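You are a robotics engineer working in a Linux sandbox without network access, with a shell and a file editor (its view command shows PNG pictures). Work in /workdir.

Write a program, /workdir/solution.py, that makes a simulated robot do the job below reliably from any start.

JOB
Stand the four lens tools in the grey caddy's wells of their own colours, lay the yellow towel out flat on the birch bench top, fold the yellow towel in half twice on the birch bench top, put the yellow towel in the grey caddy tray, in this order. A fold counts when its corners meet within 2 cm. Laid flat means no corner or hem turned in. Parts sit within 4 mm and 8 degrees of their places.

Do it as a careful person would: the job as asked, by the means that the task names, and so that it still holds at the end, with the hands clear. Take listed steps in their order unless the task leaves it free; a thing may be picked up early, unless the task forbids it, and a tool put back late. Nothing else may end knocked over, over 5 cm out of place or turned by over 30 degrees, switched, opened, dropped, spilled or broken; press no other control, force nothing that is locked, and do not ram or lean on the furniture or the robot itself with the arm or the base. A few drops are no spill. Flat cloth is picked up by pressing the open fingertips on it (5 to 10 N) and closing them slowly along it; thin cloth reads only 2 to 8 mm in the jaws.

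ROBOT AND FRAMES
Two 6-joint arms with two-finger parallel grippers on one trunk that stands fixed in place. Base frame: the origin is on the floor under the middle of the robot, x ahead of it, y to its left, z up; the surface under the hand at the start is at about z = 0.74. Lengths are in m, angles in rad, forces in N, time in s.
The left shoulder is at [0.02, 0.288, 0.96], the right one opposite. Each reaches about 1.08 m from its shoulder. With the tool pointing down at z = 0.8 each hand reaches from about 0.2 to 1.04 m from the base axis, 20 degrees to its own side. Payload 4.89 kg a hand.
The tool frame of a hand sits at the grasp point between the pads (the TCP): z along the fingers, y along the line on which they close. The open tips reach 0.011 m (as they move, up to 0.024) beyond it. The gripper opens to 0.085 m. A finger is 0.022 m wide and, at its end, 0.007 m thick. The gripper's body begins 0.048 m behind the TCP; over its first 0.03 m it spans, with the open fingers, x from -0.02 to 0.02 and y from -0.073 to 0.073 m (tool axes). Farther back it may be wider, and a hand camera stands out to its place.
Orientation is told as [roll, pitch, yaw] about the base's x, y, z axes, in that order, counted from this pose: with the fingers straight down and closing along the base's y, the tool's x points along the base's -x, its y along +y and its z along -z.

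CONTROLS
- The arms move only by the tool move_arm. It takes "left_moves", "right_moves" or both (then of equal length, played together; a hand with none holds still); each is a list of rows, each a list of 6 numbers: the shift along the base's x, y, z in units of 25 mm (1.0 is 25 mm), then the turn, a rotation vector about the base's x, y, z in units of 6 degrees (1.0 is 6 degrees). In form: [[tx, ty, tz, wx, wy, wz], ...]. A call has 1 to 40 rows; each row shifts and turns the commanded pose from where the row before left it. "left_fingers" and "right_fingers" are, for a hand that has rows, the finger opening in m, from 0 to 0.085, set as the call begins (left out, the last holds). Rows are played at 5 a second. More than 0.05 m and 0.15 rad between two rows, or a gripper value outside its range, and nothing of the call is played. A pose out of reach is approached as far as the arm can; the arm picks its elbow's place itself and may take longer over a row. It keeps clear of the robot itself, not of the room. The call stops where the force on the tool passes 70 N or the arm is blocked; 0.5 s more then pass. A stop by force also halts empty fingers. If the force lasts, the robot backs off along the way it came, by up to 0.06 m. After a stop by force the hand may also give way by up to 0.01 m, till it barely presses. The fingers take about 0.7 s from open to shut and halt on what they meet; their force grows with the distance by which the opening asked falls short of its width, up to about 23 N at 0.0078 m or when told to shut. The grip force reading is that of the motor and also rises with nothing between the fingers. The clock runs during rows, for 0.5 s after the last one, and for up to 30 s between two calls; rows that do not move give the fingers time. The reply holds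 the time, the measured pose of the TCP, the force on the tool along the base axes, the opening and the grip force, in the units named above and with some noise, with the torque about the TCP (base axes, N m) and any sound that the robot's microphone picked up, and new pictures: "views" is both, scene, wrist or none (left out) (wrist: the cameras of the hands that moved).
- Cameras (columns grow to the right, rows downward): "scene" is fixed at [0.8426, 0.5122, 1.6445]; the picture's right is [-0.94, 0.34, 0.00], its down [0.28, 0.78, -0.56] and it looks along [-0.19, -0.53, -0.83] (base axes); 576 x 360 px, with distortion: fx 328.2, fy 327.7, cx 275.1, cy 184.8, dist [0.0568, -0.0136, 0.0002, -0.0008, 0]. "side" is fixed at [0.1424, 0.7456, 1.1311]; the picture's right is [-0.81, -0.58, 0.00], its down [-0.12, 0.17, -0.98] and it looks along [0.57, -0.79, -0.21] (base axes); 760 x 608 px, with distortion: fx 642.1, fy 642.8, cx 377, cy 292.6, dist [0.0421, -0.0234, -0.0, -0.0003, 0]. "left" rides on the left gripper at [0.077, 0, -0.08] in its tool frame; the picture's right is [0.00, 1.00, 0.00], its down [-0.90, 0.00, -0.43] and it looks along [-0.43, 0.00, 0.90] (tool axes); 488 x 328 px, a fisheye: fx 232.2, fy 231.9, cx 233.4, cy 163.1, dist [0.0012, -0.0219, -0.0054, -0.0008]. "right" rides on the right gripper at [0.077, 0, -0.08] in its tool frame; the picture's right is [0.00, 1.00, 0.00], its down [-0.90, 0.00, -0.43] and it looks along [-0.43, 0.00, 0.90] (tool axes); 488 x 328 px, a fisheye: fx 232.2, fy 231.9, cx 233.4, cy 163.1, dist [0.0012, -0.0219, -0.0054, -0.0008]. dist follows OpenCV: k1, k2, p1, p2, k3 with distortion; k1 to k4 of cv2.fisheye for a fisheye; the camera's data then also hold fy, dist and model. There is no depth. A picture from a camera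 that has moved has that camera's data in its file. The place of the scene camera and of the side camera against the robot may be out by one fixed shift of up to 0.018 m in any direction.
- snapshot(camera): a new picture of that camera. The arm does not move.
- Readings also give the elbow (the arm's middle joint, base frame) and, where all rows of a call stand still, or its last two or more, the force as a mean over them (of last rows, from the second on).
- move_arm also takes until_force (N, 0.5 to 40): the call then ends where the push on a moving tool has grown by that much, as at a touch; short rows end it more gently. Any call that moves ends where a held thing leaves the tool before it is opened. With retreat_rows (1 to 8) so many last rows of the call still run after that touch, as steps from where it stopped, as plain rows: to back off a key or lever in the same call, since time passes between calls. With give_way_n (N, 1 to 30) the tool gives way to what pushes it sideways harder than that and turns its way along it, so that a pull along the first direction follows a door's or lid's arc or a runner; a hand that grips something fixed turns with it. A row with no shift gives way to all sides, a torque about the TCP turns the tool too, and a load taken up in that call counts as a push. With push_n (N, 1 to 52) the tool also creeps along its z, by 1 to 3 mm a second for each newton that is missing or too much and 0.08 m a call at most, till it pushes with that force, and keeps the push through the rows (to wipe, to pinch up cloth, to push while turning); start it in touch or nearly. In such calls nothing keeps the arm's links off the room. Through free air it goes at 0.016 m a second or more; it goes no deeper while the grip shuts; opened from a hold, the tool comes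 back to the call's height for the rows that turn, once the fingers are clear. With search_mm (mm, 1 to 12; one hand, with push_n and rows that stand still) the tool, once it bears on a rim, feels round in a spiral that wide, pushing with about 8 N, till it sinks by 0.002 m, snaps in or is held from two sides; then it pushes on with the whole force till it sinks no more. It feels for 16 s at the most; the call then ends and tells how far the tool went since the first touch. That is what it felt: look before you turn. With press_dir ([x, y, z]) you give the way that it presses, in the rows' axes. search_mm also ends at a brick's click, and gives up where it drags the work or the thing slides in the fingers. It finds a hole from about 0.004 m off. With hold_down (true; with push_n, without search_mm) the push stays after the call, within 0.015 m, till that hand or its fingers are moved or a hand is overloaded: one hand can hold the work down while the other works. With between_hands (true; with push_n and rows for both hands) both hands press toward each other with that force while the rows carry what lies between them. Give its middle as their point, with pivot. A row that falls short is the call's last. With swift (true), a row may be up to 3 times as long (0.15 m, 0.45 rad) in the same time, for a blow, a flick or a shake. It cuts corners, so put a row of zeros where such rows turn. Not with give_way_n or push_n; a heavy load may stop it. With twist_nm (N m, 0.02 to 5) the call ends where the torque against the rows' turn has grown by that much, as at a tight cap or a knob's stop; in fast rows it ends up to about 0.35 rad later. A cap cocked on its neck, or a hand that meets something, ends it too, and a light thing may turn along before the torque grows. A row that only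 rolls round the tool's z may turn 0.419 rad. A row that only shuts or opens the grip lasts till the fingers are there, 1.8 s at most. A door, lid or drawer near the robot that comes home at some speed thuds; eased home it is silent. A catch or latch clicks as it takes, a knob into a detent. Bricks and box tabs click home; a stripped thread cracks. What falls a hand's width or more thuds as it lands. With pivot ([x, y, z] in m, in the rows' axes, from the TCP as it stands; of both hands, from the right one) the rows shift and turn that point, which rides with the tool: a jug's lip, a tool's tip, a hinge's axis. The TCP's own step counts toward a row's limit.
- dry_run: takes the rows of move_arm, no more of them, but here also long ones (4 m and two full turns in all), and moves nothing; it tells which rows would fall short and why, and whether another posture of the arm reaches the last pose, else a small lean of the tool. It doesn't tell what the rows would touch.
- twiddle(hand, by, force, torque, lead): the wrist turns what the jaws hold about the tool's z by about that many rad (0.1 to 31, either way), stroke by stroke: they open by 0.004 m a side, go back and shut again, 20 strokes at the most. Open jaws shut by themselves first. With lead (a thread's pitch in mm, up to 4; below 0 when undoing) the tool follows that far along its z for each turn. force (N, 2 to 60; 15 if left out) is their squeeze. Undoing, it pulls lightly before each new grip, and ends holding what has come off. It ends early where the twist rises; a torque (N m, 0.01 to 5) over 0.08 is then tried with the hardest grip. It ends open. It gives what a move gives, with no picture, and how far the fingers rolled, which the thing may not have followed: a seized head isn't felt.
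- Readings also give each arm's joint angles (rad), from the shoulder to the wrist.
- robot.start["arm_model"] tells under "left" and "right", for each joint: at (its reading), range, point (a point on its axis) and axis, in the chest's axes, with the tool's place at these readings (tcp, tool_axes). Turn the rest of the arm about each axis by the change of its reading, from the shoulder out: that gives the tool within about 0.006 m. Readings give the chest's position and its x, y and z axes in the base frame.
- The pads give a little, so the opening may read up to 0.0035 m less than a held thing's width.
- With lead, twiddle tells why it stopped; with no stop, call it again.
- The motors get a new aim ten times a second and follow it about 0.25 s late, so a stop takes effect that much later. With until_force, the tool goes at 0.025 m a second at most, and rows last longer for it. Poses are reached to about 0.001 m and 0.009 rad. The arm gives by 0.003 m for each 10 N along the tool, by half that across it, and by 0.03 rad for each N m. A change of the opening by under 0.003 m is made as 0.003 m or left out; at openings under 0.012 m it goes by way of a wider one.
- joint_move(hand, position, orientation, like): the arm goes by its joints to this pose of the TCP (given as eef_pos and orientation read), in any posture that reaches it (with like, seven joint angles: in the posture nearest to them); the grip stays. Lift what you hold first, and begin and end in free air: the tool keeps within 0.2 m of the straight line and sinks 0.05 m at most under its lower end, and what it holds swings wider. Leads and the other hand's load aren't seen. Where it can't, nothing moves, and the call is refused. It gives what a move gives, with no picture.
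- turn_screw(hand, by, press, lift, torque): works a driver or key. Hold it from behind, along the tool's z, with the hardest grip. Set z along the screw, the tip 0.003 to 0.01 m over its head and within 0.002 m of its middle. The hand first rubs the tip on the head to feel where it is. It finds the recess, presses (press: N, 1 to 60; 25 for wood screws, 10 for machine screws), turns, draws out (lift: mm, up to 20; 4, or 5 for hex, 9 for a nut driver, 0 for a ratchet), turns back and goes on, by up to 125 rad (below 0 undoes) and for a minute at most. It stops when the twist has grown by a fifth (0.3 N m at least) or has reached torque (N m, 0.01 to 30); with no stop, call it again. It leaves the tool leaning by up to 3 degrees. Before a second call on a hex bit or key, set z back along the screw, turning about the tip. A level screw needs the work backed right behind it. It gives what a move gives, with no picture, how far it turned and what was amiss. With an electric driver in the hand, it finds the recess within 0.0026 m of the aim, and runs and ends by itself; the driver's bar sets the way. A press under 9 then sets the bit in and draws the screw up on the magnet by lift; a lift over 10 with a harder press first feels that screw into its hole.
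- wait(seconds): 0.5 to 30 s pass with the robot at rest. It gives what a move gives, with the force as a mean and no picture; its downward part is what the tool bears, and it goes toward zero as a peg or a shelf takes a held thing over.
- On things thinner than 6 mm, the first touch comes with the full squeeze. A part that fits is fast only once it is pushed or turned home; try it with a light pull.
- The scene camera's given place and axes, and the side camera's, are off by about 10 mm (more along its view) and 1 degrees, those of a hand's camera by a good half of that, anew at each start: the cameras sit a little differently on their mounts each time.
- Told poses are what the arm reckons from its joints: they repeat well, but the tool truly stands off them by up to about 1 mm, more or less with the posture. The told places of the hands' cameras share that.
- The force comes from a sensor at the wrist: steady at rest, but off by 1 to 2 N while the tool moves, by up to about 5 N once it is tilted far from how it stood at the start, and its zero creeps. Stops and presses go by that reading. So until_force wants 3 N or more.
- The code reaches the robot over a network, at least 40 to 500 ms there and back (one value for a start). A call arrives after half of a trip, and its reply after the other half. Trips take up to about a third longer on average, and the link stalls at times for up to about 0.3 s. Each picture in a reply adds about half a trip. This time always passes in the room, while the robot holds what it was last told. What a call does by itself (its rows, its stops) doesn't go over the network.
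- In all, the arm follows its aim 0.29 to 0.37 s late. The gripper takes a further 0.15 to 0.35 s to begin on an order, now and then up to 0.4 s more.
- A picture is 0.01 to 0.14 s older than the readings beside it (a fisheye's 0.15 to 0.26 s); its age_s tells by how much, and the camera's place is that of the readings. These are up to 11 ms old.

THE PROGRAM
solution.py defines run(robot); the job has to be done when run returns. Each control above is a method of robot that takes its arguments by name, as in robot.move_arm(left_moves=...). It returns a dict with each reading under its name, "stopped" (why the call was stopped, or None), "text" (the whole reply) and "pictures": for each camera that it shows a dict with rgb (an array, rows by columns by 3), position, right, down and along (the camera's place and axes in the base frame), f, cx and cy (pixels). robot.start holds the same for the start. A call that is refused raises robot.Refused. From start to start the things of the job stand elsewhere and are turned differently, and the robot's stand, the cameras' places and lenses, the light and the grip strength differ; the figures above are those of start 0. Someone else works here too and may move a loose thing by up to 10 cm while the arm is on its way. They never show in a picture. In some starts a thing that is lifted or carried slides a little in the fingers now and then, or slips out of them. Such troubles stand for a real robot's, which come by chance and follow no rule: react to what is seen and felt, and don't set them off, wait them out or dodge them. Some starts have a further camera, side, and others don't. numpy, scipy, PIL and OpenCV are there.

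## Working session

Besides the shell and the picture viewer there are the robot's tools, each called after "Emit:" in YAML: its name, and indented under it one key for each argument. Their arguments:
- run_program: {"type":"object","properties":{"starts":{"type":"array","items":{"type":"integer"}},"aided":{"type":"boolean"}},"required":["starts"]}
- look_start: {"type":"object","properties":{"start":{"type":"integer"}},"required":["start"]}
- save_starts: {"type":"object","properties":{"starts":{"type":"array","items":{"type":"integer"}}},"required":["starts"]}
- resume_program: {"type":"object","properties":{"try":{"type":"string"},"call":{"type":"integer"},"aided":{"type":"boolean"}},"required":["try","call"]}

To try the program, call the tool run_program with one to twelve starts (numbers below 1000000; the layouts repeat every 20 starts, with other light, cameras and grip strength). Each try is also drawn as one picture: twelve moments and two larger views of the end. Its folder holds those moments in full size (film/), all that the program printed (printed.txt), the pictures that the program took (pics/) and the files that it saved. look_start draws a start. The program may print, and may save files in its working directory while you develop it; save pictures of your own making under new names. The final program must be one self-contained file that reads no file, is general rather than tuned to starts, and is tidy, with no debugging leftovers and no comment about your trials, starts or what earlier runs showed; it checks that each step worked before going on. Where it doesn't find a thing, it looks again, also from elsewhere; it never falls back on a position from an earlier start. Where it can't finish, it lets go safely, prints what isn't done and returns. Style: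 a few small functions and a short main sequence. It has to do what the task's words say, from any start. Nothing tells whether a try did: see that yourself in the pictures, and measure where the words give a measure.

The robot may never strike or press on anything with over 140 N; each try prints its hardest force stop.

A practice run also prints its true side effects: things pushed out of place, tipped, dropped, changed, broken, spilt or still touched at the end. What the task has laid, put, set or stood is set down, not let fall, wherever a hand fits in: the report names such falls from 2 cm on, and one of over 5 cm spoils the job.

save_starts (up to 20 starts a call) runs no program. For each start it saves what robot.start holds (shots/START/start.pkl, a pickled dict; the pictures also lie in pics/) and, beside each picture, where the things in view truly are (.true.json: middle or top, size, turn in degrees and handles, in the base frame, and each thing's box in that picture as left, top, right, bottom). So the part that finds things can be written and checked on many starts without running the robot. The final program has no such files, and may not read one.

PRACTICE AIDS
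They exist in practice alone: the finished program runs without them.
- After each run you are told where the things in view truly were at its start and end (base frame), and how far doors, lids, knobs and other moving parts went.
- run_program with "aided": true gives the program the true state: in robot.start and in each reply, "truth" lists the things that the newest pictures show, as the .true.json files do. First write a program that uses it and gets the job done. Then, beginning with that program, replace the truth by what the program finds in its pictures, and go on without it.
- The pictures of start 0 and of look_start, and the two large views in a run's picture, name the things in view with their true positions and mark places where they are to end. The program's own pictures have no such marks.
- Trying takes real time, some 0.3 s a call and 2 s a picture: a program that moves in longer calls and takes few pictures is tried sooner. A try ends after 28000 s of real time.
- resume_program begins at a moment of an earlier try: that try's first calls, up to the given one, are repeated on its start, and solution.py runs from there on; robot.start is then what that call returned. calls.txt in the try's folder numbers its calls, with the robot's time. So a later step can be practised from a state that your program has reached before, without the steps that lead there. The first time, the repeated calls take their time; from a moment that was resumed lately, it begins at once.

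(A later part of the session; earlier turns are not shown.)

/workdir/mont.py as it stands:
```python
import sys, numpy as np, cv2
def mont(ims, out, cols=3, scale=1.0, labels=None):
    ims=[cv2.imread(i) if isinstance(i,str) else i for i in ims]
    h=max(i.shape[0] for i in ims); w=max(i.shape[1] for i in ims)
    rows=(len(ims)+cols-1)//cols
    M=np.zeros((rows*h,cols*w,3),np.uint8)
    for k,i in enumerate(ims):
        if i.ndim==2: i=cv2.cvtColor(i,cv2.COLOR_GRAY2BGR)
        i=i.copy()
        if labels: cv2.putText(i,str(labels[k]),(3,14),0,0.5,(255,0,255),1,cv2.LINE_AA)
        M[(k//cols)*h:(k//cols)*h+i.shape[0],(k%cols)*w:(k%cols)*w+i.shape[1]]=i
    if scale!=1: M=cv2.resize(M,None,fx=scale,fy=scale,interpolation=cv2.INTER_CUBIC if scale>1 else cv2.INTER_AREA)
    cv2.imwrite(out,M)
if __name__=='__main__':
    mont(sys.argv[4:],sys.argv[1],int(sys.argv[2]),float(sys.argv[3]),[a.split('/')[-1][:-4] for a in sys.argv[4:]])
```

```bash
cd /workdir/dev; cat p3_tools.py; cat x8.py ov.sh queue.txt dbg.py
```

```text
# ---------------------------------------------------------------- caddy

def well_place(caddy, colour):
    """The caddy is (x, y, angle): the middle of its row of wells and the direction toward its tray."""
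    return caddy[:2] + TOOLS[colour].well_offset * np.array([-np.sin(caddy[2]), np.cos(caddy[2])])


class Bench:
    """What was last seen on the bench: the caddy, the tools in and out of it, and the free work spot."""

    def __init__(self, caddy):
        self.caddy, self.stowed, self.loose = caddy, set(), {}
        self.spot, self.front = caddy[:2] + [0.055, 0.34], None

    def places(self, but=None):
        return {colour: self.loose.get(colour, well_place(self.caddy, colour)) for colour in TOOLS if colour != but}

    def tray(self):
        angle = np.degrees(self.caddy[2])
        return self.caddy[:2] + TRAY_OFFSET * direction(angle), angle


def see_well(view, colour, xy, span):
    radius = TOOLS[colour].well_radius
    return locate(view, colour, [(1000 * WELL_FLOOR, radius), (1000 * WELL_RIM, radius)], xy, span)


def foot_height(view, colour, xy, expected):
    """The height of the foot of a tool upright over xy, from where its colour ends; nan if it does not show."""
    top, radius = np.array(TOOLS[colour].profile[TOOLS[colour].coloured - 1]) / 1000
    heights = expected + np.arange(0.036, -0.046, -0.001)
    line = np.array([above(xy + radius * unit(view.place[:2] - xy), height + top) for height in heights])
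    steps = np.correlate(sample(view.mask(colour), view.project(line)), np.r_[np.full(25, -1 / 25), np.full(7, 1 / 7)])
    return heights[24 + steps.argmax()] if steps.max() > 0.6 else np.nan


def match_caddy(view):
    """The caddy's pose from at least three coloured patches spaced like its wells."""
    blobs = {colour: view.blobs(colour, 0.018) for colour in TOOLS}
    best, best_score = None, 2.0
    for a, b in itertools.combinations(TOOLS, 2):
        apart = TOOLS[b].well_offset - TOOLS[a].well_offset
        for p, q in itertools.product(blobs[a], blobs[b]):
            if abs(np.linalg.norm(q - p) / abs(apart) - 1) < 0.15:
                along = unit((q - p) / apart)
                caddy = np.r_[p - TOOLS[a].well_offset * along, np.arctan2(-along[0], along[1])]
                misses = [min([np.linalg.norm(xy - well_place(caddy, c)) for xy in blobs[c]] + [1]) for c in TOOLS]
                score = sum(max(0, 1 - miss / 0.015) for miss in misses)
                if score > best_score:
                    best, best_score = caddy, score
    return best


def find_caddy(rig, *first):
    for xy in (*first, (0.68, -0.25), (0.78, -0.3), (0.6, -0.1), (0.6, -0.45), (0.75, -0.05), (0.5, -0.25)):
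        caddy = match_caddy(rig.look("right", leaned("right", above(xy, 0.24), upright())))
        if caddy is not None:
            return caddy
    raise GiveUp("the caddy was not found")


def calibrate(rig, hand, caddy, stations):
    """Fit the hand camera's mount and the caddy's pose to views of the empty wells; tell if they agree."""
    pictures = [rig.look(hand, leaned(hand, above(caddy[:2] + offset, height), upright(yaw))).picture
                for offset, height, yaw in stations]

    def misfit(x):
        views = [View(picture, x[:6]) for picture in pictures]
        errors = [views[i].project(above(well_place(x[6:], colour), 0.016)) - pixel for i, colour, pixel in seen]
        return np.r_[np.ravel(errors), 20 * x[:3], 30 * x[3:6], (1 if hand == "right" else 1000) * (x[6:] - caddy)]

    fit = np.r_[rig.mounts[hand], caddy]
    for span in (0.028, 0.004):
        seen = []
        for (i, picture), colour in itertools.product(enumerate(pictures), TOOLS):
            view = View(picture, fit[:6])
            xy, share = see_well(view, colour, well_place(fit[6:], colour), span)
            if share > 0.7:
                seen.append((i, colour, view.project(above(xy, 0.016))))
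        fit = least_squares(misfit, fit, loss="soft_l1" if span > 0.01 else "cauchy", f_scale=0.5, x_scale=0.01).x
    dbg("calibrated", hand, len(seen), fit, np.median(abs(misfit(fit)[:-9])), abs(misfit(fit)[:-9]).max())  #D
    if len({i for i, _, _ in seen}) < len(stations) or np.median(abs(misfit(fit))) > 0.5:
        return None
    rig.mounts[hand] = fit[:6]
    return fit[6:]


def survey(rig):
    """Find the caddy and calibrate both hand cameras on its wells."""
    for _ in range(4):
        caddy = calibrate(rig, "right", find_caddy(rig), [((0.06, 0), 0.14, 0), ((0, 0.02), 0.16, -70),
                                                          ((0.05, 0), 0.25, 0), ((0, -0.02), 0.16, 80)])
        if caddy is not None:
            park(rig, "right")
            agreed = calibrate(rig, "left", caddy, [((0.06, 0.14), 0.22, 0), ((0.02, 0.1), 0.15, -45),
                                                    ((0.02, 0.08), 0.16, -100)])
            park(rig, "left")
            if agreed is not None:
                return Bench(caddy)
    raise GiveUp("the caddy's wells were not seen clearly")


def inspect_caddy(rig, bench):
    """Look again where the caddy stands and which tools are down in their wells."""
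    rough = find_caddy(rig, bench.caddy[:2] + [0.06, 0])
    view = rig.look("right", (above(rough[:2] - [0.1, 0], 0.17), turn([0, 1, 0], -38) @ upright()))
    seen = {colour: see_well(view, colour, well_place(rough, colour), 0.02)[0] for colour in TOOLS}
    fit = least_squares(lambda caddy: np.ravel([well_place(caddy, c) - xy for c, xy in seen.items()]), rough,
                        loss="soft_l1", f_scale=0.0005).x
    dbg("inspect", rough - bench.caddy, fit - bench.caddy)  #D
    bench.caddy = fit
    feet = {colour: foot_height(view, colour, well_place(fit, colour), 0.008) for colour in TOOLS}
    dbg("   feet", np.array(list(feet.values())))  #D
    bench.stowed = {colour for colour, foot in feet.items() if -0.005 < foot < WELL_RIM / 2}


def park(rig, hand):
    here, rotation = rig.pose(hand)
    path = [leaned(hand, above(here, TRAVEL), rotation)] if here[2] < TABLE + TRAVEL - 0.01 else []
    rig.move({hand: path + [(above([0.5, 0.48 * SIDE[hand]], 0.27), upright())]})


# ---------------------------------------------------------------- lens tools

@functools.cache
def hand_points(opening):
    """Points on the fingers, the gripper's body and the camera, in the tool frame."""
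    half = opening / 2
    boxes = [((-0.011, 0.011), (half, half + 0.009), (0.0, 0.024)), ((-0.011, 0.011), (half, half + 0.015), (-0.02, 0.0)),
             ((-0.018, 0.018), (half, half + 0.032), (-0.05, -0.02)), ((-0.02, 0.02), (0, 0.068), (-0.078, -0.048)),
             ((-0.055, 0.1), (0, 0.02), (-0.1, -0.072)), ((-0.04, 0.04), (0, 0.045), (-0.12, -0.078))]
    points = np.vstack([list(itertools.product(*[np.linspace(a, b, int((b - a) / 0.008) + 2) for a, b in box]))
                        for box in boxes])
    return np.vstack([points, points * [1, -1, 1]])


def clearance(points, places):
    """The least distance from any of the points to the tools standing at these places."""
    least = 0.1
    for colour, xy in places.items():
        profile = np.array(TOOLS[colour].profile) / 1000 + [WELL_FLOOR, 0]
        heights = points[:, 2] - TABLE
        aside = np.linalg.norm(points[:, :2] - xy, axis=1) - np.interp(heights, *profile.T)
        least = min(least, np.hypot(np.maximum(aside, 0), np.maximum(heights - profile[-1, 0], 0)).min())
    return least


def free_yaw(position, opening, others, liked):
    """The turn of the hand, near the one liked, that keeps it clear of the other tools on its way down."""
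    points = hand_points(opening)
    return max(range(-105, 121, 15), key=lambda yaw: min(
        clearance(points @ upright(yaw).T + position, others), 0.012) - 0.00002 * abs(yaw - liked))


def see_tool(view, colour, xy, span):
    tool = TOOLS[colour]
    return locate(view, colour, tool.profile, xy, span, tool.profile[:tool.coloured])


def spot_tool(view, colour, caddy):
    """The best sighting of a tool anywhere but at its well: (place, share of its outline seen)."""
    well = view.hit(view.project(above(well_place(caddy, colour), 0.016)), 0.035)[0]
    sightings = [see_tool(view, colour, xy, 0.022) for xy in view.blobs(colour, 0.035) if np.linalg.norm(xy - well) > 0.02]
    sightings = [s for s in sightings if np.linalg.norm(s[0] - well_place(caddy, colour)) > 0.025]
    return max(sightings, key=lambda s: s[1], default=(None, 0))


def find_tools(rig, bench):
    """Look round the caddy for the tools that are not in it."""
    best = {colour: (None, 0.15) for colour in TOOLS if colour not in bench.stowed}
    for i, offset in enumerate(((-0.1, -0.08), (-0.1, 0.12), (-0.1, 0.3), (-0.08, -0.2), (0.08, -0.05), (0.08, 0.2))):
        view = rig.look("right", leaned("right", above(bench.caddy[:2] + offset, 0.2), upright()))
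        best = {colour: max(best[colour], spot_tool(view, colour, bench.caddy), key=lambda s: s[1]) for colour in best}
        if i > 0 and all(share > 0.4 for _, share in best.values()):
            break
    dbg("tools", best)  #D
    bench.loose = {colour: xy for colour, (xy, _) in sorted(best.items(), key=lambda item: item[1][1] < 0.4) if xy is not None}


def anything_moved(view, bench):
    sightings = {colour: spot_tool(view, colour, bench.caddy) for colour in bench.loose}
    return any(share > 0.4 and np.linalg.norm(xy - bench.loose[c]) > 0.015 for c, (xy, share) in sightings.items())


def release_tool(rig, colour):
    rig.grip(["right"], TOOLS[colour].grip_width + 0.014)
    position, rotation = rig.pose("right")
    rig.move({"right": [(above(position, max(TRAVEL, position[2] - TABLE)), rotation)]})


def pick_tool(rig, bench, colour):
    """Take the tool from above; tell whether it is in the hand."""
    tool, xy = TOOLS[colour], bench.loose.pop(colour)
    opening = tool.grip_width + 0.016
    rotation = upright(free_yaw(above(xy, tool.grip_height), opening, bench.places(colour), 0))
    view = rig.look("right", (above(xy, TRAVEL - 0.015), rotation), fingers=opening)
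    xy, share = see_tool(view, colour, xy, 0.012)
    dbg("pick", colour, yaw_of(rotation), xy, share, anything_moved(view, bench))  #D
    if share < 0.17 or anything_moved(view, bench):
        return False
    rig.move({"right": [(above(xy, TRAVEL - 0.02), rotation)]})
    if rig.move({"right": [(above(xy, tool.grip_height), rotation)]}, step=0.005, until_force=6):
        rig.grip(["right"], 0.0, views="wrist")
        if 0.65 * tool.grip_width < rig.width("right") < tool.grip_width + 0.006:
            return True
    release_tool(rig, colour)
    return False


def carry_tool(rig, colour, goal, yaw, others):
    """Carry the tool over the others, with room for it to slide in the fingers; return the view from there."""
    tool, (here, rotation) = TOOLS[colour], rig.pose("right")
    rings = [(r / 1000 * np.cos(a), r / 1000 * np.sin(a), tool.grip_height - z / 1000 + slide)
             for z, r in tool.profile for a in np.arange(0, 6.28, 0.4) for slide in (0, 0.015, 0.03)]
    points = np.vstack([hand_points(tool.grip_width), rings])
    for height in tool.grip_height + np.arange(0.062, 0.16, 0.012):
        if all(clearance(points @ upright(angle).T + above(xy, height), others) > 0.006
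               for *xy, angle in np.linspace([*here[:2], yaw_of(rotation)], [*goal, yaw], 25)):
            break
    dbg("carry", colour, yaw, height - tool.grip_height)  #D
    rig.move({"right": [(above(here, height), rotation)]}, step=0.03)
    return rig.look("right", (above(goal, height), upright(yaw)), step=0.03)


def touch_down(rig, colour, xy):
    """Lower the held tool over xy until it touches; return the height of its foot."""
    here, rotation = rig.pose("right")
    rotation, grip_height = upright(yaw_of(rotation)), TOOLS[colour].grip_height
    rig.move({"right": [(above(place, here[2] - TABLE + 0.004), rotation) for place in (here, xy)]}, step=0.02)
    rig.move({"right": [(above(xy, grip_height - 0.003), rotation)]}, step=0.0045, until_force=4, views="wrist")
    expected = rig.pose("right")[0][2] - TABLE - grip_height
    seen = foot_height(rig.view("right"), colour, xy, expected)
    dbg("   touch", expected, seen)  #D
    return np.fmin(seen, expected)


def lower_into(rig, colour, well):
    """Lower the held tool into its well, feeling round for the opening where its foot meets the rim."""
    axes = rig.pose("right")[1][:2, :2]
    lattice = [0.0016 * np.array([i + j / 2, 0.87 * j]) for i in range(-4, 5) for j in range(-2, 3)]
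    for offset in sorted(lattice, key=lambda o: o[0] ** 2 + 2 * o[1] ** 2)[:23]:
        if not rig.holding("right"):
            return False
        if touch_down(rig, colour, well + axes @ offset) < WELL_RIM / 2:
            return True
    return False


def place_tool(rig, bench, colour):
    """Stand the held tool in its well, or else back where it was; tell whether it is in the well."""
    (origin, rotation), well = rig.pose("right"), well_place(bench.caddy, colour)
    tool, others = TOOLS[colour], bench.places(colour)
    yaw = free_yaw(above(well, tool.grip_height + WELL_FLOOR), tool.grip_width + 0.014, others, yaw_of(rotation))
    xy, share = see_well(carry_tool(rig, colour, well + 0.035 * direction(yaw), yaw, others), colour, well, 0.012)
    dbg("   well", xy - well, share)  #D
    if share > 0.7 and lower_into(rig, colour, xy):
        bench.stowed.add(colour)
    elif rig.holding("right"):
        carry_tool(rig, colour, origin[:2], yaw_of(rotation), others)
        touch_down(rig, colour, origin[:2])
    release_tool(rig, colour)
    return colour in bench.stowed


def see_lying(view, colour, xy):
    """The middle of a tool lying near xy and the direction from its foot to its top, or None."""
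    tool = TOOLS[colour]
    length, radius = tool.profile[tool.coloured - 1][0] / 1000, tool.grip_width / 2
    count, labels = cv2.connectedComponents(colour_mask(view.rgb, colour))
    patches = [view.hit(np.argwhere(labels == label)[:, ::-1], radius) for label in range(1, count)]
    patch = max(patches, key=lambda p: (np.linalg.norm(p - xy, axis=1) < 0.04).sum(), default=np.zeros((1, 2)))
    centre, size, angle = cv2.minAreaRect(patch.astype(np.float32))
    if max(size) < 0.8 * length or max(size) < 1.3 * min(size):
        return None

    def contrast(yaw):
        top = centre + np.outer(max(size) / 2 + np.linspace(0.003, 0.013, 6), direction(yaw))
        left, on, right = (sample(view.rgb, view.project(above(top + k * (radius + 0.006) * direction(yaw + 90), radius))) for k in (1, 0, -1))
        return min(abs(on - left).sum(), abs(on - right).sum())

    along = angle + 90 * (size[1] > size[0])
    return np.array(centre), max((along, along + 180), key=contrast)


def stand_up(rig, bench, colour):
    """If the tool lies on its side, take it with the hand leaning and stand it up; tell whether it lay."""
    lying = see_lying(rig.look("right", aim("right", bench.loose[colour], 0.28), fingers=0.085), colour, bench.loose[colour])
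    dbg("lying", colour, lying)  #D
    if lying is None:
        return False
    (xy, along), opening = lying, TOOLS[colour].grip_width + 0.016
    lean = 45 if abs(wrap(along)) < 100 else -35
    rotation = splayed(wrap(along + 180 * (lean < 0)), -lean)
    rig.move({"right": [tip_pose(xy, TRAVEL, rotation), tip_pose(xy, 0.06, rotation)]}, fingers=opening)
    rig.move({"right": [tip_pose(xy, -0.004, rotation)]}, step=0.005, until_force=5)
    rig.shift(["right"], [0, 0, 0.006])
    rig.grip(["right"], 0.0, views="wrist")
    if rig.holding("right"):
        points, others = hand_points(opening), bench.places(colour)
        rotation = max((splayed(yaw, np.copysign(90, lean) - lean) for yaw in range(-90, 91, 15)),
                       key=lambda r: min(clearance(points @ r.T + above(xy, 0.045), others), 0.03) - 0.005 * abs(r[0, 2]))
        rig.move({"right": [tip_pose(xy, 0.13, rig.pose("right")[1]), tip_pose(xy, 0.13, rotation), tip_pose(xy, 0.07, rotation)]}, step=0.025, views="wrist")
        rig.move({"right": [tip_pose(xy, 0.005, rotation)]}, step=0.004, until_force=3, views="wrist")
    release_tool(rig, colour)
    return True


def stow_tools(rig, bench):
    failures = collections.Counter()
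    for _ in range(10):
        find_tools(rig, bench)
        for colour in sorted(bench.loose, key=lambda colour: failures[colour]):
            fallen = failures[colour] and stand_up(rig, bench, colour)
            if fallen or not (pick_tool(rig, bench, colour) and place_tool(rig, bench, colour)):
                failures[colour] += 1
                break
        inspect_caddy(rig, bench)
        if len(bench.stowed) == len(TOOLS):
            return
    raise GiveUp("not in its well: " + ", ".join(TOOLS[c].name for c in TOOLS if c not in bench.stowed))
def run(robot):
    global RNG, LIMIT
    RNG = np.random.default_rng(1); LIMIT = 2000
    try:
        lines = open("/workdir/dev/queue.txt").read().strip().split("\n"); open("/workdir/dev/queue.txt", "w").write("\n".join(lines[1:]))
        OVER.update(eval("dict(%s)" % lines[0]))
    except Exception as e: dbg("REPORT no queue", e)
    dbg("REPORT", _time.strftime("%X"), OVER)
    shuffle_params(); PARAMS.update(OVER)
    rig, rng = Rig(robot), np.random.default_rng(0)
    rig.mounts = {h: np.array(m) for h, m in BASE["mounts"].items()}
    bench = Bench(np.array(BASE["caddy"])); bench.stowed = set(TOOLS); bench.spot = bench.caddy[:2] + [0.05, 0.37]
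    keep("mounts", mounts=rig.mounts, caddy=bench.caddy)
    view, outline = find_towel(rig, bench.spot, 0.45)
    bench.front = front_edge(view, bench.spot); dbg("REPORT front", bench.front - bench.caddy[0])
    keep("plan", outline=outline, plans={})
    if OVER.get("stage", 1) <= 1: outline = fold_once(rig, bench, outline)
    if outline is not None and OVER.get("stage", 1) <= 2: outline = fold_again(rig, bench, outline)
    if outline is not None and OVER.get("last", 3) == 3: put_in_tray(rig, bench, outline)
#!/bin/bash
# ov.sh xN.py RUN.START "overrides"
cd /workdir/dev; python3 - "$2" > /tmp/ov.py <<'PY'
import sys,pickle
r,s=sys.argv[1].split('.'); m=[e for e in pickle.load(open(f'../runs/{r}_start{s}/log.pkl','rb')) if e['tag']=='mounts'][0]
print('BASE =',dict(mounts={h:v.tolist() for h,v in m['mounts'].items()},caddy=m['caddy'].tolist()))
PY
echo "OVER = dict($3)" >> /tmp/ov.py; ./mk.sh ${E:-e8.py} $1 /tmp/ov.py


import pickle as _pickle, time as _time, traceback as _tb
_LOG = []
_F = open("dbg.txt", "w")
def dbg(*a):
    print(*[np.round(x, 4).tolist() if isinstance(x, (np.ndarray, np.floating)) else x for x in a], file=_F, flush=True)
def truth(st, name):
    return next((t for t in st.get("truth") or [] if t["name"] == name), None)
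def keep(tag, **kw):
    if "plans" in kw: kw["plans"] = {h: p._asdict() for h, p in kw["plans"].items()}
    _LOG.append(dict(tag=tag, **kw))
class _Spy:
    def __init__(s, robot):
        _Spy.it = s; s._r = robot; s.start = robot.start; s.Refused = robot.Refused; s.n = 0; s.t0 = _time.time(); s.truth = {}
        s._see(robot.start)
    def _see(s, st):
        for t in st.get("truth") or []: s.truth[t["name"]] = t
    def __getattr__(s, name):
        def call(**kw):
            s.n += 1
            st = getattr(s._r, name)(**kw); s._see(st)
            if "t" in st:
                hs = [h for h in SIDE if h + "_moves" in kw]
                opts = {k: (round(v, 4) if isinstance(v, float) else v) for k, v in kw.items() if not k.endswith("_moves") and v != "none"}
                extra = [l[:110] for l in st["text"].split("\n") if not l.startswith(("left_", "right_", "chest", "t:")) and "allow a turn" not in l]
                dbg("#%d t=%.1f r=%.0f" % (s.n, st["t"], _time.time() - s.t0), len(kw.get(hs[0] + "_moves")) if hs else name, *["%s %s %s F%s w%.4f/%.0f" % (h[0].upper(), st[h + "_eef_pos"], np.degrees(st[h + "_orientation"]).round().astype(int).tolist(), st[h + "_ft_force"], st[h + "_gripper_width"], st[h + "_gripper_force"]) for h in hs], opts, *extra)
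            if st.get("pictures"):
                _LOG.append(dict(tag="pic", n=s.n, st=st))
                t = truth(st, "yellow towel")
                if t and getattr(s, "last", None) != t["own_corners"]:
                    s.last = t["own_corners"]; dbg("      towel", t["own_corners"], t["top_z"], t["lies_open"])
            return st
        return call
_run = run
def run(robot):
    try:
        _run(_Spy(robot))
    except Exception:
        dbg(_tb.format_exc()); raise
    finally:
        _pickle.dump(_LOG, open("log.pkl", "wb"))
```

```bash
cd /workdir/runs; ls | tail -20; cat 044_start8/dbg.txt | cut -c1-260 | head -90
```

```text
037_start8
038_start8
039_start8
040_start8
041_start8
042_start70
042_start71
042_start72
042_start73
042_start74
042_start75
042_start76
042_start78
042_start81
042_start85
042_start87
042_start89
043_start18
044_start8
045_start8
REPORT 19:59:24 {'stage': 2, 'arc': 0.3}
#1 t=417.0 r=4 5 L [0.7901, 0.2182, 1.098] [0, 9, 0] F[-0.9, 0.1, -0.1] w0.0853/0 R [0.6034, -0.2498, 1.0195] [0, 0, 0] F[0.2, -0.6, -0.2] w0.0853/0 {'views': 'wrist', 'left_fingers': 0.085, 'right_fingers': 0.085}
      towel [[0.849, 0.22, 0.745], [0.841, 0.23, 0.742], [0.531, 0.227, 0.731], [0.538, 0.216, 0.729]] 0.764 0.51
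#2 t=418.9 r=8 4 L [0.75, 0.1511, 1.0962] [0, 12, 0] F[-0.7, 0.0, 0.3] w0.0853/0 R [0.5444, -0.2503, 1.0203] [0, 0, 0] F[1.0, 0.3, 0.2] w0.0853/0 {'views': 'wrist', 'left_fingers': 0.085, 'right_fingers': 0.085}
REPORT front -0.1445
#3 t=422.3 r=12 12 L [0.5588, 0.2096, 0.8539] [16, -15, -94] F[-0.9, -0.3, -0.1] w0.0853/0 R [0.5578, 0.0894, 0.8546] [-15, -15, 94] F[0.1, 0.2, -1.0] w0.0853/0 {'left_fingers': 0.085, 'right_fingers': 0.085}
#4 t=423.9 r=15 3 L [0.548, 0.211, 0.7391] [36, -13, -99] F[-0.9, 0.0, 0.1] w0.0853/0 R [0.5485, 0.0889, 0.7398] [-36, -13, 100] F[0.2, 1.5, -0.6] w0.0853/0 {'views': 'wrist'}
#5 t=426.3 r=22 4 L [0.5842, 0.2106, 0.7388] [36, -13, -100] F[-1.0, 0.3, -0.2] w0.0853/0 R [0.5847, 0.0888, 0.7388] [-36, -13, 100] F[-0.2, 1.8, -1.4] w0.0853/0 {'views': 'both', 'until_force': 5}
      towel [[0.849, 0.22, 0.745], [0.841, 0.23, 0.742], [0.539, 0.227, 0.73], [0.542, 0.217, 0.726]] 0.764 0.5
#6 t=428.0 r=29 3 L [0.56, 0.2125, 0.7539] [36, -13, -100] F[-0.6, 0.1, -0.4] w0.0551/0 R [0.5599, 0.0869, 0.7538] [-36, -13, 99] F[0.7, 1.6, -1.0] w0.0551/0 {'views': 'wrist', 'left_fingers': 0.055, 'right_fingers': 0.055}
      towel [[0.849, 0.22, 0.745], [0.841, 0.23, 0.742], [0.533, 0.226, 0.748], [0.542, 0.217, 0.739]] 0.764 0.5
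#7 t=429.6 r=36 3 L [0.5502, 0.2136, 0.7649] [36, -13, -99] F[-0.5, 0.0, -0.3] w0.0284/0 R [0.5501, 0.0857, 0.7648] [-36, -13, 99] F[0.9, 1.8, -1.1] w0.0284/0 {'views': 'wrist', 'left_fingers': 0.028, 'right_fingers': 0.028}
      towel [[0.849, 0.22, 0.745], [0.841, 0.23, 0.742], [0.538, 0.221, 0.767], [0.55, 0.219, 0.752]] 0.767 0.5
#8 t=431.5 r=47 5 L [0.543, 0.2137, 0.7681] [36, -13, -100] F[-0.7, -0.6, 1.9] w0.0027/35 R [0.5424, 0.0855, 0.7678] [-36, -13, 100] F[0.9, 2.3, 0.0] w0.0049/35 {'views': 'wrist', 'left_fingers': 0.0, 'right_fingers': 0.0}
      towel [[0.844, 0.214, 0.745], [0.836, 0.224, 0.742], [0.538, 0.218, 0.776], [0.549, 0.22, 0.758]] 0.776 0.47
#9 t=434.9 r=68 12 L [0.4936, 0.2144, 0.8911] [15, -15, -94] F[-1.2, -1.6, -0.3] w0.0024/35 R [0.4946, 0.0857, 0.892] [-15, -16, 94] F[1.4, 1.9, -1.2] w0.0049/35 {'views': 'wrist'}
      towel [[0.724, 0.213, 0.745], [0.716, 0.222, 0.742], [0.491, 0.218, 0.9], [0.496, 0.22, 0.88]] 0.9 0.37
   edge [0.003, -0.009] 0.44438148970667585
   edge [0.0, 0.0007] 0.44112588167561356
REPORT far [[0.7283, 0.2245], [0.7226, 0.0659]] [-0.122, -0.0083] 0.1327 {'left': array([0.5556964 , 0.20746787]), 'right': array([0.5556964 , 0.09194247])}
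#10 t=436.9 r=82 5 L [0.5689, 0.2087, 0.8874] [0, -16, -90] F[-1.7, -1.7, 0.0] w0.0024/35 R [0.5632, 0.0811, 0.887] [0, -16, 90] F[0.7, 1.7, -0.9] w0.0043/35 {'views': 'wrist'}
      towel [[0.724, 0.213, 0.745], [0.715, 0.223, 0.741], [0.569, 0.213, 0.896], [0.568, 0.215, 0.876]] 0.896 0.29
#11 t=438.7 r=95 4 L [0.6184, 0.2088, 0.8575] [-10, -16, -87] F[-2.2, -2.1, -0.2] w0.0024/35 R [0.613, 0.0812, 0.8578] [10, -16, 87] F[0.7, 1.6, 0.0] w0.0041/34 {'views': 'wrist'}
      towel [[0.724, 0.213, 0.745], [0.716, 0.223, 0.741], [0.62, 0.213, 0.866], [0.616, 0.215, 0.847]] 0.866 0.28
#12 t=440.5 r=109 4 L [0.6646, 0.2088, 0.8198] [-26, -14, -83] F[-2.3, -2.0, 0.2] w0.0024/35 R [0.6584, 0.0805, 0.8206] [26, -14, 83] F[1.5, 1.8, -0.2] w0.0041/35 {'views': 'wrist'}
      towel [[0.724, 0.213, 0.745], [0.716, 0.223, 0.741], [0.668, 0.213, 0.827], [0.66, 0.215, 0.811]] 0.827 0.27
#13 t=442.2 r=122 3 L [0.6956, 0.2099, 0.7932] [-41, -12, -80] F[-3.5, -1.3, 1.3] w0.0024/34 R [0.6887, 0.0821, 0.7934] [36, -14, 81] F[1.7, 1.4, -0.6] w0.0041/35 {'views': 'wrist'}
      towel [[0.724, 0.213, 0.745], [0.716, 0.223, 0.741], [0.701, 0.214, 0.799], [0.689, 0.216, 0.785]] 0.799 0.26
#14 t=443.8 r=134 2 L [0.7125, 0.209, 0.7778] [-46, -11, -78] F[-3.7, -1.1, 1.7] w0.0024/35 R [0.7012, 0.0817, 0.7818] [31, -13, 82] F[1.2, 0.4, -0.1] w0.0041/34 {'views': 'wrist'}
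      towel [[0.725, 0.214, 0.745], [0.717, 0.224, 0.742], [0.718, 0.213, 0.783], [0.705, 0.215, 0.771]] 0.783 0.25
#15 t=445.6 r=144 1 L [0.7126, 0.209, 0.7776] [-46, -11, -78] F[-3.3, 0.9, 1.7] w0.0305/0 R [0.7019, 0.0806, 0.7816] [31, -13, 82] F[1.3, -1.2, -0.4] w0.0300/0 {'views': 'wrist', 'left_fingers': 0.03, 'right_fingers': 0.03}
      towel [[0.725, 0.214, 0.745], [0.717, 0.224, 0.742], [0.728, 0.214, 0.773], [0.711, 0.216, 0.764]] 0.773 0.25
#16 t=447.4 r=154 4 L [0.7384, 0.2206, 0.8051] [-46, -11, -78] F[-3.5, 1.1, 1.4] w0.0305/0 R [0.7199, 0.0701, 0.8134] [31, -14, 82] F[1.2, -1.7, -0.3] w0.0300/0 {'views': 'wrist'}
      towel [[0.725, 0.214, 0.741], [0.717, 0.225, 0.741], [0.734, 0.219, 0.741], [0.714, 0.219, 0.745]] 0.766 0.26
#17 t=451.1 r=161 14 L [0.7015, 0.1448, 1.0463] [0, 12, 0] F[-0.8, 0.2, 0.1] w0.0853/0 R [0.4951, -0.2502, 1.0203] [0, 0, 0] F[0.4, -0.2, 0.3] w0.0853/0 {'views': 'wrist', 'left_fingers': 0.085, 'right_fingers': 0.085}
FOLD2 [0.1613, 0.1549, 0.1598, 0.1658] [0.0066, 0.0013, 0.0033, 0.0035] ('TRUE', [8, 10, 13, 14, 18, 20], 0.766) [0] {'sweep': 0.2, 'wipe': 0.02, 'height': 0.004, 'release': 0.06, 'along': 0.025, 'inset': 0.012, 'opening': 0.056, 'low': 0.27, 'end': 0.15, 'dra
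#18 t=453.9 r=165 9 R [0.764, -0.1509, 0.9798] [0, 0, 0] F[0.0, -0.1, -0.1] w0.0853/0 {'views': 'wrist'}
#19 t=456.2 r=168 7 R [0.6027, -0.1489, 0.9096] [0, -38, 0] F[0.3, 1.3, 0.3] w0.0853/0 {'views': 'wrist'}
inspect [-0.0004, 0.0014, 0.0064] [0.0014, 0.0008, 0.0089]
   feet [0.001, -0.018, 0.002, 0.002]
REPORT push 0.0596 0.0134
#20 t=458.5 r=171 6 L [0.7547, 0.1459, 0.8135] [0, 0, 0] F[-0.5, -0.1, 0.0] w0.0705/0 {'left_fingers': 0.07}
#21 t=461.9 r=175 7 L [0.7539, 0.146, 0.7564] [0, 0, 0] F[-0.2, 0.3, 0.7] w0.0705/0 {'views': 'wrist', 'until_force': 4} stopped in row 7 (left hand): the force on the tool changed by as much as was asked; the commanded pose now li
#22 t=464.6 r=185 9 L [0.684, 0.146, 0.7562] [0, 0, 0] F[1.5, 0.7, 2.1] w0.0705/1 {'views': 'wrist', 'push_n': 3, 'press_dir': [0, 0, -1]}
      towel [[0.669, 0.215, 0.741], [0.659, 0.225, 0.741], [0.675, 0.219, 0.742], [0.654, 0.22, 0.745]] 0.765 0.23
#23 t=466.1 r=190 3 L [0.6934, 0.1463, 0.8151] [0, 0, 0] F[-0.5, -0.1, -0.6] w0.0705/0 {}
#24 t=468.3 r=195 7 L [0.6549, 0.1395, 1.0058] [0, 12, 0] F[-0.5, 0.0, 0.1] w0.0853/0 R [0.4483, -0.2494, 1.0205] [0, 0, 0] F[0.8, 0.1, 0.6] w0.0853/0 {'views': 'wrist', 'left_fingers': 0.085, 'right_fingers': 0.085}
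      towel [[0.669, 0.215, 0.741], [0.66, 0.225, 0.741], [0.675, 0.219, 0.742], [0.654, 0.22, 0.746]] 0.765 0.22
REPORT push 0.0006 -0.0171
#25 t=471.1 r=197 9 L [0.5001, 0.4803, 1.0101] [-1, 0, 0] F[-0.3, -0.5, 0.1] w0.0853/0 {}
#26 t=474.3 r=199 12 R [0.5435, 0.136, 0.8543] [-16, -15, 94] F[0.9, 0.5, -1.0] w0.0853/0 {'right_fingers': 0.085}
#27 t=475.8 r=202 3 R [0.5341, 0.1368, 0.7385] [-38, -13, 100] F[0.6, 1.8, -1.1] w0.0853/0 {'views': 'wrist'}
#28 t=478.9 r=210 5 R [0.5803, 0.1366, 0.7362] [-38, -13, 100] F[-2.5, 1.5, -2.4] w0.0853/0 {'views': 'both', 'until_force': 5} stopped in row 5 (right hand): the force on the tool changed by as much as was asked; the commanded pose now l
      towel [[0.668, 0.214, 0.741], [0.658, 0.224, 0.741], [0.674, 0.219, 0.742], [0.653, 0.22, 0.746]] 0.765 0.22
#29 t=480.4 r=217 3 R [0.5544, 0.1342, 0.7537] [-39, -13, 100] F[0.1, 2.0, -1.0] w0.0551/0 {'views': 'wrist', 'right_fingers': 0.055}
      towel [[0.668, 0.214, 0.741], [0.659, 0.224, 0.741], [0.674, 0.219, 0.742], [0.653, 0.219, 0.746]] 0.765 0.23
#30 t=481.9 r=223 3 R [0.5474, 0.1336, 0.7641] [-38, -13, 99] F[0.6, 1.1, -1.5] w0.0284/0 {'views': 'wrist', 'right_fingers': 0.028}
      towel [[0.668, 0.214, 0.741], [0.659, 0.224, 0.741], [0.674, 0.219, 0.742], [0.653, 0.22, 0.746]] 0.764 0.23
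#31 t=484.4 r=233 5 R [0.5418, 0.1326, 0.7669] [-38, -13, 100] F[0.2, 1.7, -0.7] w0.0105/31 {'views': 'wrist', 'right_fingers': 0.0}
      towel [[0.664, 0.211, 0.741], [0.654, 0.222, 0.741], [0.669, 0.215, 0.742], [0.648, 0.217, 0.746]] 0.768 0.23
#32 t=486.8 r=248 4 R [0.5022, 0.1332, 0.8128] [-10, -16, 93] F[0.6, 0.8, -1.3] w0.0041/35 {'views': 'wrist'}
      towel [[0.591, 0.214, 0.741], [0.578, 0.224, 0.742], [0.594, 0.219, 0.742], [0.573, 0.219, 0.746]] 0.817 0.18
#33 t=489.3 r=267 8 R [0.6607, 0.1333, 0.8182] [16, -16, 86] F[0.5, -0.5, -1.4] w0.0041/35 {'views': 'wrist'}
      towel [[0.592, 0.213, 0.741], [0.583, 0.22, 0.748], [0.602, 0.221, 0.741], [0.672, 0.211, 0.741]] 0.823 0.14
#34 t=491.4 r=281 6 R [0.7691, 0.1104, 0.8167] [16, -16, 56] F[1.1, 0.1, -1.1] w0.0041/34 {'views': 'wrist'}
      towel [[0.717, 0.223, 0.741], [0.74, 0.224, 0.743], [0.756, 0.211, 0.741], [0.815, 0.173, 0.741]] 0.821 0.16
#35 t=493.5 r=296 6 R [0.8395, 0.0525, 0.8214] [21, -15, 10] F[0.3, 1.0, -1.2] w0.0041/35 {'views': 'wrist'}
      towel [[0.876, 0.171, 0.741], [0.894, 0.155, 0.742], [0.897, 0.135, 0.741], [0.914, 0.06, 0.741]] 0.826 0.17
#36 t=495.6 r=309 6 R [0.8389, -0.0589, 0.8199] [26, -14, -6] F[0.5, 1.2, -1.7] w0.0041/35 {'views': 'wrist'}
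      towel [[0.907, 0.052, 0.741], [0.919, 0.033, 0.742], [0.917, 0.014, 0.741], [0.911, -0.031, 0.741]] 0.825 0.17
#37 t=497.3 r=321 4 R [0.8396, -0.1284, 0.8118] [26, -15, -6] F[1.2, 2.2, -1.1] w0.0041/35 {'views': 'wrist'}
      towel [[0.914, -0.029, 0.773], [0.925, -0.043, 0.759], [0.919, -0.034, 0.769], [0.923, -0.056, 0.747]] 0.817 0.17
#38 t=499.0 r=333 4 R [0.8404, -0.1807, 0.7829] [32, -14, -7] F[1.0, 4.6, 1.5] w0.0043/35 {'views': 'wrist'}
      towel [[0.914, -0.059, 0.746], [0.926, -0.078, 0.75], [0.921, -0.063, 0.745], [0.925, -0.091, 0.748]] 0.789 0.19
#39 t=501.1 r=345 1 R [0.8403, -0.1806, 0.7822] [32, -14, -7] F[0.8, 1.7, -1.5] w0.0351/0 {'views': 'wrist', 'right_fingers': 0.035}
      towel [[0.914, -0.059, 0.745], [0.926, -0.078, 0.75], [0.921, -0.063, 0.745], [0.925, -0.091, 0.747]] 0.778 0.2
#40 t=503.2 r=353 6 R [0.8183, -0.2215, 0.8478] [31, -14, -7] F[0.7, 1.4, -2.2] w0.0351/0 {}
#41 t=505.4 r=357 7 R [0.8655, -0.148, 0.9818] [0, 3, 0] F[0.6, -0.5, 0.0] w0.0853/0 {'views': 'wrist', 'right_fingers': 0.085}
REPORT tray True [0.0033, 0.0167] 0.0105
FOLD2 [0.1408, 0.1638, 0.1257, 0.1511] [0.0088, 0.0089, 0.0102, 0.0022] ('TRUE', [8, 13, 17, 23, 28, 34], 0.777) [0] {'sweep': 0.2, 'wipe': 0.02, 'height': 0.004, 'release': 0.06, 'along': 0.025, 'inset': 0.012, 'opening': 0.056, 'low': 0.27, 'end': 0.15, 'dra
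```

```bash
cd /workdir/runs; cat 045_start8/dbg.txt | cut -c1-220 | sed -n 10,60p; cd ../dev; cat fl.py | head -40; python3 fl.py 044.8 26-38
```

```text
REPORT push 0.058 0.0121
#5 t=462.8 r=18 7 L [0.7542, 0.1549, 0.8143] [0, 1, 0] F[-0.5, -0.4, -0.1] w0.0705/0 {'left_fingers': 0.07}
#6 t=466.3 r=23 7 L [0.7538, 0.1562, 0.7564] [0, 0, 0] F[-0.2, -1.0, 1.2] w0.0705/0 {'views': 'wrist', 'until_force': 4} stopped in row 7 (left hand): the force on the tool changed by as much as was asked; the commanded 
#7 t=469.1 r=34 9 L [0.6848, 0.1558, 0.7563] [0, -1, 0] F[1.5, 0.2, 2.5] w0.0705/0 {'views': 'wrist', 'push_n': 3, 'press_dir': [0, 0, -1]}
      towel [[0.674, 0.225, 0.741], [0.669, 0.234, 0.741], [0.673, 0.234, 0.743], [0.66, 0.23, 0.745]] 0.76 0.22
#8 t=470.5 r=40 3 L [0.6942, 0.1557, 0.8151] [0, 0, 0] F[-0.4, -0.3, -0.3] w0.0705/0 {}
#9 t=472.8 r=44 7 L [0.6554, 0.1542, 1.006] [0, 12, 0] F[-0.8, -0.1, -0.1] w0.0853/0 R [0.4498, -0.2495, 1.0203] [0, 0, 0] F[1.2, 0.0, 0.3] w0.0853/0 {'views': 'wrist', 'left_fingers': 0.085, 'right_fingers': 0.085}
      towel [[0.674, 0.225, 0.741], [0.669, 0.234, 0.741], [0.673, 0.234, 0.742], [0.66, 0.23, 0.745]] 0.76 0.22
REPORT push 0.0004 -0.0177
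#10 t=475.6 r=47 9 L [0.4998, 0.4806, 1.0095] [0, 0, 0] F[-0.2, -0.2, -0.2] w0.0853/0 {}
#11 t=478.9 r=49 12 R [0.544, 0.1508, 0.8543] [-16, -15, 94] F[0.3, 0.0, -0.7] w0.0853/0 {'right_fingers': 0.085}
#12 t=480.2 r=51 3 R [0.5352, 0.1504, 0.7391] [-38, -13, 100] F[0.4, 1.6, -0.4] w0.0853/0 {'views': 'wrist'}
#13 t=483.1 r=58 5 R [0.5839, 0.1507, 0.737] [-38, -13, 100] F[-0.2, 1.8, -1.0] w0.0853/0 {'views': 'both', 'until_force': 5}
      towel [[0.674, 0.225, 0.741], [0.669, 0.234, 0.741], [0.673, 0.234, 0.743], [0.659, 0.23, 0.745]] 0.761 0.21
#14 t=484.7 r=63 3 R [0.5675, 0.148, 0.7524] [-38, -13, 100] F[0.2, 1.6, -1.3] w0.0551/0 {'views': 'wrist', 'right_fingers': 0.055}
      towel [[0.674, 0.225, 0.741], [0.669, 0.233, 0.741], [0.673, 0.234, 0.742], [0.659, 0.23, 0.745]] 0.761 0.21
#15 t=486.2 r=69 3 R [0.555, 0.1473, 0.7641] [-38, -12, 100] F[0.3, 1.5, -1.1] w0.0284/0 {'views': 'wrist', 'right_fingers': 0.028}
#16 t=488.1 r=76 5 R [0.543, 0.147, 0.7668] [-38, -13, 100] F[0.7, 2.0, 0.4] w0.0089/24 {'views': 'wrist', 'right_fingers': 0.0}
      towel [[0.661, 0.22, 0.741], [0.656, 0.229, 0.741], [0.66, 0.228, 0.743], [0.645, 0.225, 0.746]] 0.775 0.2
#17 t=489.9 r=89 4 R [0.5026, 0.147, 0.8129] [-10, -16, 93] F[0.2, 0.5, -1.1] w0.0084/21 {'views': 'wrist'}
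      towel [[0.587, 0.219, 0.741], [0.583, 0.228, 0.741], [0.588, 0.227, 0.742], [0.576, 0.225, 0.745]] 0.822 0.16
#18 t=492.6 r=106 9 R [0.662, 0.1469, 0.8171] [16, -16, 86] F[0.9, -0.6, -1.0] w0.0081/21 {'views': 'wrist'}
      towel [[0.575, 0.223, 0.741], [0.587, 0.23, 0.742], [0.592, 0.229, 0.741], [0.609, 0.227, 0.741]] 0.825 0.15
#19 t=494.6 r=117 6 R [0.7693, 0.124, 0.817] [16, -15, 56] F[0.5, 0.0, -1.2] w0.0081/20 {'views': 'wrist'}
      towel [[0.724, 0.232, 0.741], [0.737, 0.233, 0.742], [0.741, 0.23, 0.741], [0.756, 0.22, 0.741]] 0.825 0.16
#20 t=496.7 r=129 6 R [0.8399, 0.0523, 0.822] [21, -15, 10] F[0.5, 1.1, -1.8] w0.0076/19 {'views': 'wrist'}
      towel [[0.886, 0.157, 0.741], [0.895, 0.149, 0.742], [0.896, 0.144, 0.741], [0.899, 0.127, 0.742]] 0.829 0.15
#21 t=498.8 r=141 6 R [0.8388, -0.0588, 0.821] [26, -15, -6] F[0.9, 1.4, -1.1] w0.0076/20 {'views': 'wrist'}
      towel [[0.913, 0.037, 0.741], [0.918, 0.029, 0.742], [0.918, 0.025, 0.741], [0.917, 0.008, 0.742]] 0.828 0.16
#22 t=500.5 r=150 4 R [0.8393, -0.129, 0.8104] [26, -14, -7] F[0.3, 1.6, -1.7] w0.0076/20 {'views': 'wrist'}
      towel [[0.916, -0.035, 0.767], [0.921, -0.038, 0.746], [0.92, -0.04, 0.745], [0.918, -0.054, 0.745]] 0.817 0.17
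#23 t=502.2 r=161 4 R [0.8401, -0.1823, 0.7818] [31, -14, -8] F[0.5, 1.9, -1.7] w0.0076/20 {'views': 'wrist'}
      towel [[0.915, -0.067, 0.745], [0.92, -0.072, 0.747], [0.919, -0.075, 0.745], [0.918, -0.088, 0.745]] 0.789 0.19
#24 t=503.7 r=170 1 R [0.8402, -0.1824, 0.7818] [31, -14, -8] F[0.6, 1.5, -1.6] w0.0356/0 {'views': 'wrist', 'right_fingers': 0.035}
      towel [[0.915, -0.066, 0.745], [0.92, -0.072, 0.747], [0.919, -0.074, 0.745], [0.918, -0.088, 0.745]] 0.777 0.2
#25 t=505.8 r=179 6 R [0.819, -0.2216, 0.8483] [31, -14, -8] F[0.8, 1.5, -1.9] w0.0356/0 {}
#26 t=508.1 r=183 7 R [0.8647, -0.1491, 0.9824] [0, 3, 0] F[0.4, -0.8, -0.1] w0.0853/0 {'views': 'wrist', 'right_fingers': 0.085}
      towel [[0.916, -0.07, 0.747], [0.92, -0.073, 0.747], [0.919, -0.075, 0.745], [0.918, -0.088, 0.745]] 0.766 0.26
REPORT tray True [-0.0021, -0.0047] 0.0089
FOLD2 [0.1616, 0.1561, 0.1567, 0.1581] [0.0035, 0.0016, 0.0027, 0.0044] ('TRUE', [3, 5, 6, 13, 15, 18], 0.766) [0] {'sweep': 0.2, 'wipe': 0.02, 'height': 0.004, 'release': 0.06, 'along': 0.025, 'inset': 0.012, 'opening':
import sys,re,glob,ast,numpy as np
r=sys.argv[1]; f=glob.glob('../runs/%s_start%s/dbg.txt'%tuple((r.split('.')+['*'])[:2]))[0]
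lo,hi=(int(a) for a in sys.argv[2].split('-')) if len(sys.argv)>2 else (0,9999); n=0
for l in open(f):
    l=l.rstrip()
    if l.startswith('#'):
        n=int(l.split()[0][1:])
        if not lo<=n<=hi: continue
        hs=re.findall(r'([LR]) (\[[^\]]*\]) (\[[^\]]*\]) F(\[[^\]]*\]) w([\d.]+)/(\d+)',l)
        tail=l.split('}',1)[1][:90] if '}' in l else ''
        print('\n#%d'%n,*['%s %d,%d,%d w%d/%s'%(h,*np.round(1000*(np.array(ast.literal_eval(p))-[0,0,0.764])),round(1e4*float(w)),g) for h,p,o,F,w,g in hs],tail,end='')
    elif not lo<=n<=hi: continue
    elif l.startswith('      towel'):
        c=np.array(ast.literal_eval(re.search(r'\[\[.*\]\]',l)[0]))-[0,0,0.74]; print('  |',' '.join('%d,%d,%d'%tuple(np.round(1000*x)) for x in c),end='')
    elif l.startswith(('FOLD','TRAY','GIVE','ROUND','Trace')): print('\n'+l.split('{')[0],end='')

#26 R 544,136,90 w853/0 
#27 R 534,137,-25 w853/0 
#28 R 580,137,-28 w853/0  stopped in row 5 (right hand): the force on the tool changed by as much as was asked; the  | 668,214,1 658,224,1 674,219,2 653,220,6
#29 R 554,134,-10 w551/0   | 668,214,1 659,224,1 674,219,2 653,219,6
#30 R 547,134,0 w284/0   | 668,214,1 659,224,1 674,219,2 653,220,6
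#31 R 542,133,3 w105/31   | 664,211,1 654,222,1 669,215,2 648,217,6
#32 R 502,133,49 w41/35   | 591,214,1 578,224,2 594,219,2 573,219,6
#33 R 661,133,54 w41/35   | 592,213,1 583,220,8 602,221,1 672,211,1
#34 R 769,110,53 w41/34   | 717,223,1 740,224,3 756,211,1 815,173,1
#35 R 840,52,57 w41/35   | 876,171,1 894,155,2 897,135,1 914,60,1
#36 R 839,-59,56 w41/35   | 907,52,1 919,33,2 917,14,1 911,-31,1
#37 R 840,-128,48 w41/35   | 914,-29,33 925,-43,19 919,-34,29 923,-56,7
#38 R 840,-181,19 w43/35   | 914,-59,6 926,-78,10 921,-63,5 925,-91,8
```

View /tmp/a.png

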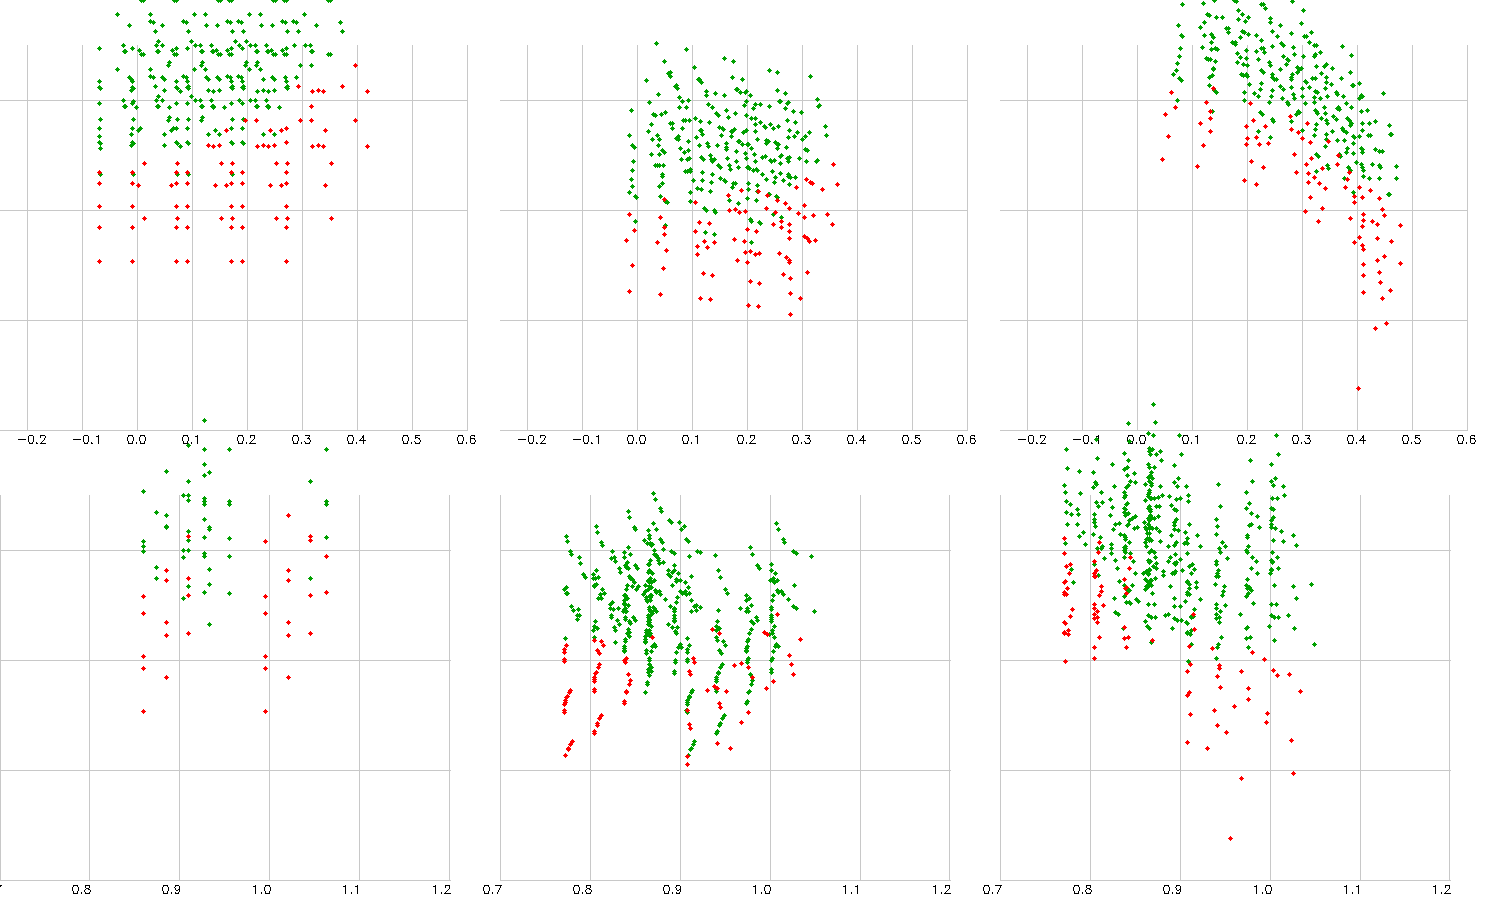

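```bash
cd /workdir/dev; cat seq.py; python3 seq.py 4 0.8 044.8:right:28-33 045.8:right:13-18
```

```text
import sys,pickle; sys.path.insert(0,'..')
from mont import *
# seq.py cols scale RUN.START:cams:n1-n2 (whole pictures)
ims=[];lab=[]
for a in sys.argv[3:]:
    run,cam,ns=a.split(':'); ns=[int(n) for n in ns.split(',')] if '-' not in ns else range(int(ns.split('-')[0]),int(ns.split('-')[1])+1)
    r,s=run.split('.')
    for e in pickle.load(open(f'../runs/{r}_start{s}/log.pkl','rb')):
        if e['tag']=='pic' and e['n'] in ns:
            for c in cam.split(','):
                if c in e['st']['pictures']:
                    im=e['st']['pictures'][c]['rgb'][...,::-1][20:328,60:420]
                    im=(255*(im/255.)**0.8).astype(np.uint8)
                    ims.append(cv2.resize(im,None,fx=float(sys.argv[2]),fy=float(sys.argv[2]),interpolation=cv2.INTER_CUBIC)); lab.append(f"{s} #{e['n']} {c[0]}")
mont(ims,'/tmp/a.png',int(sys.argv[1]),1,lab)
```

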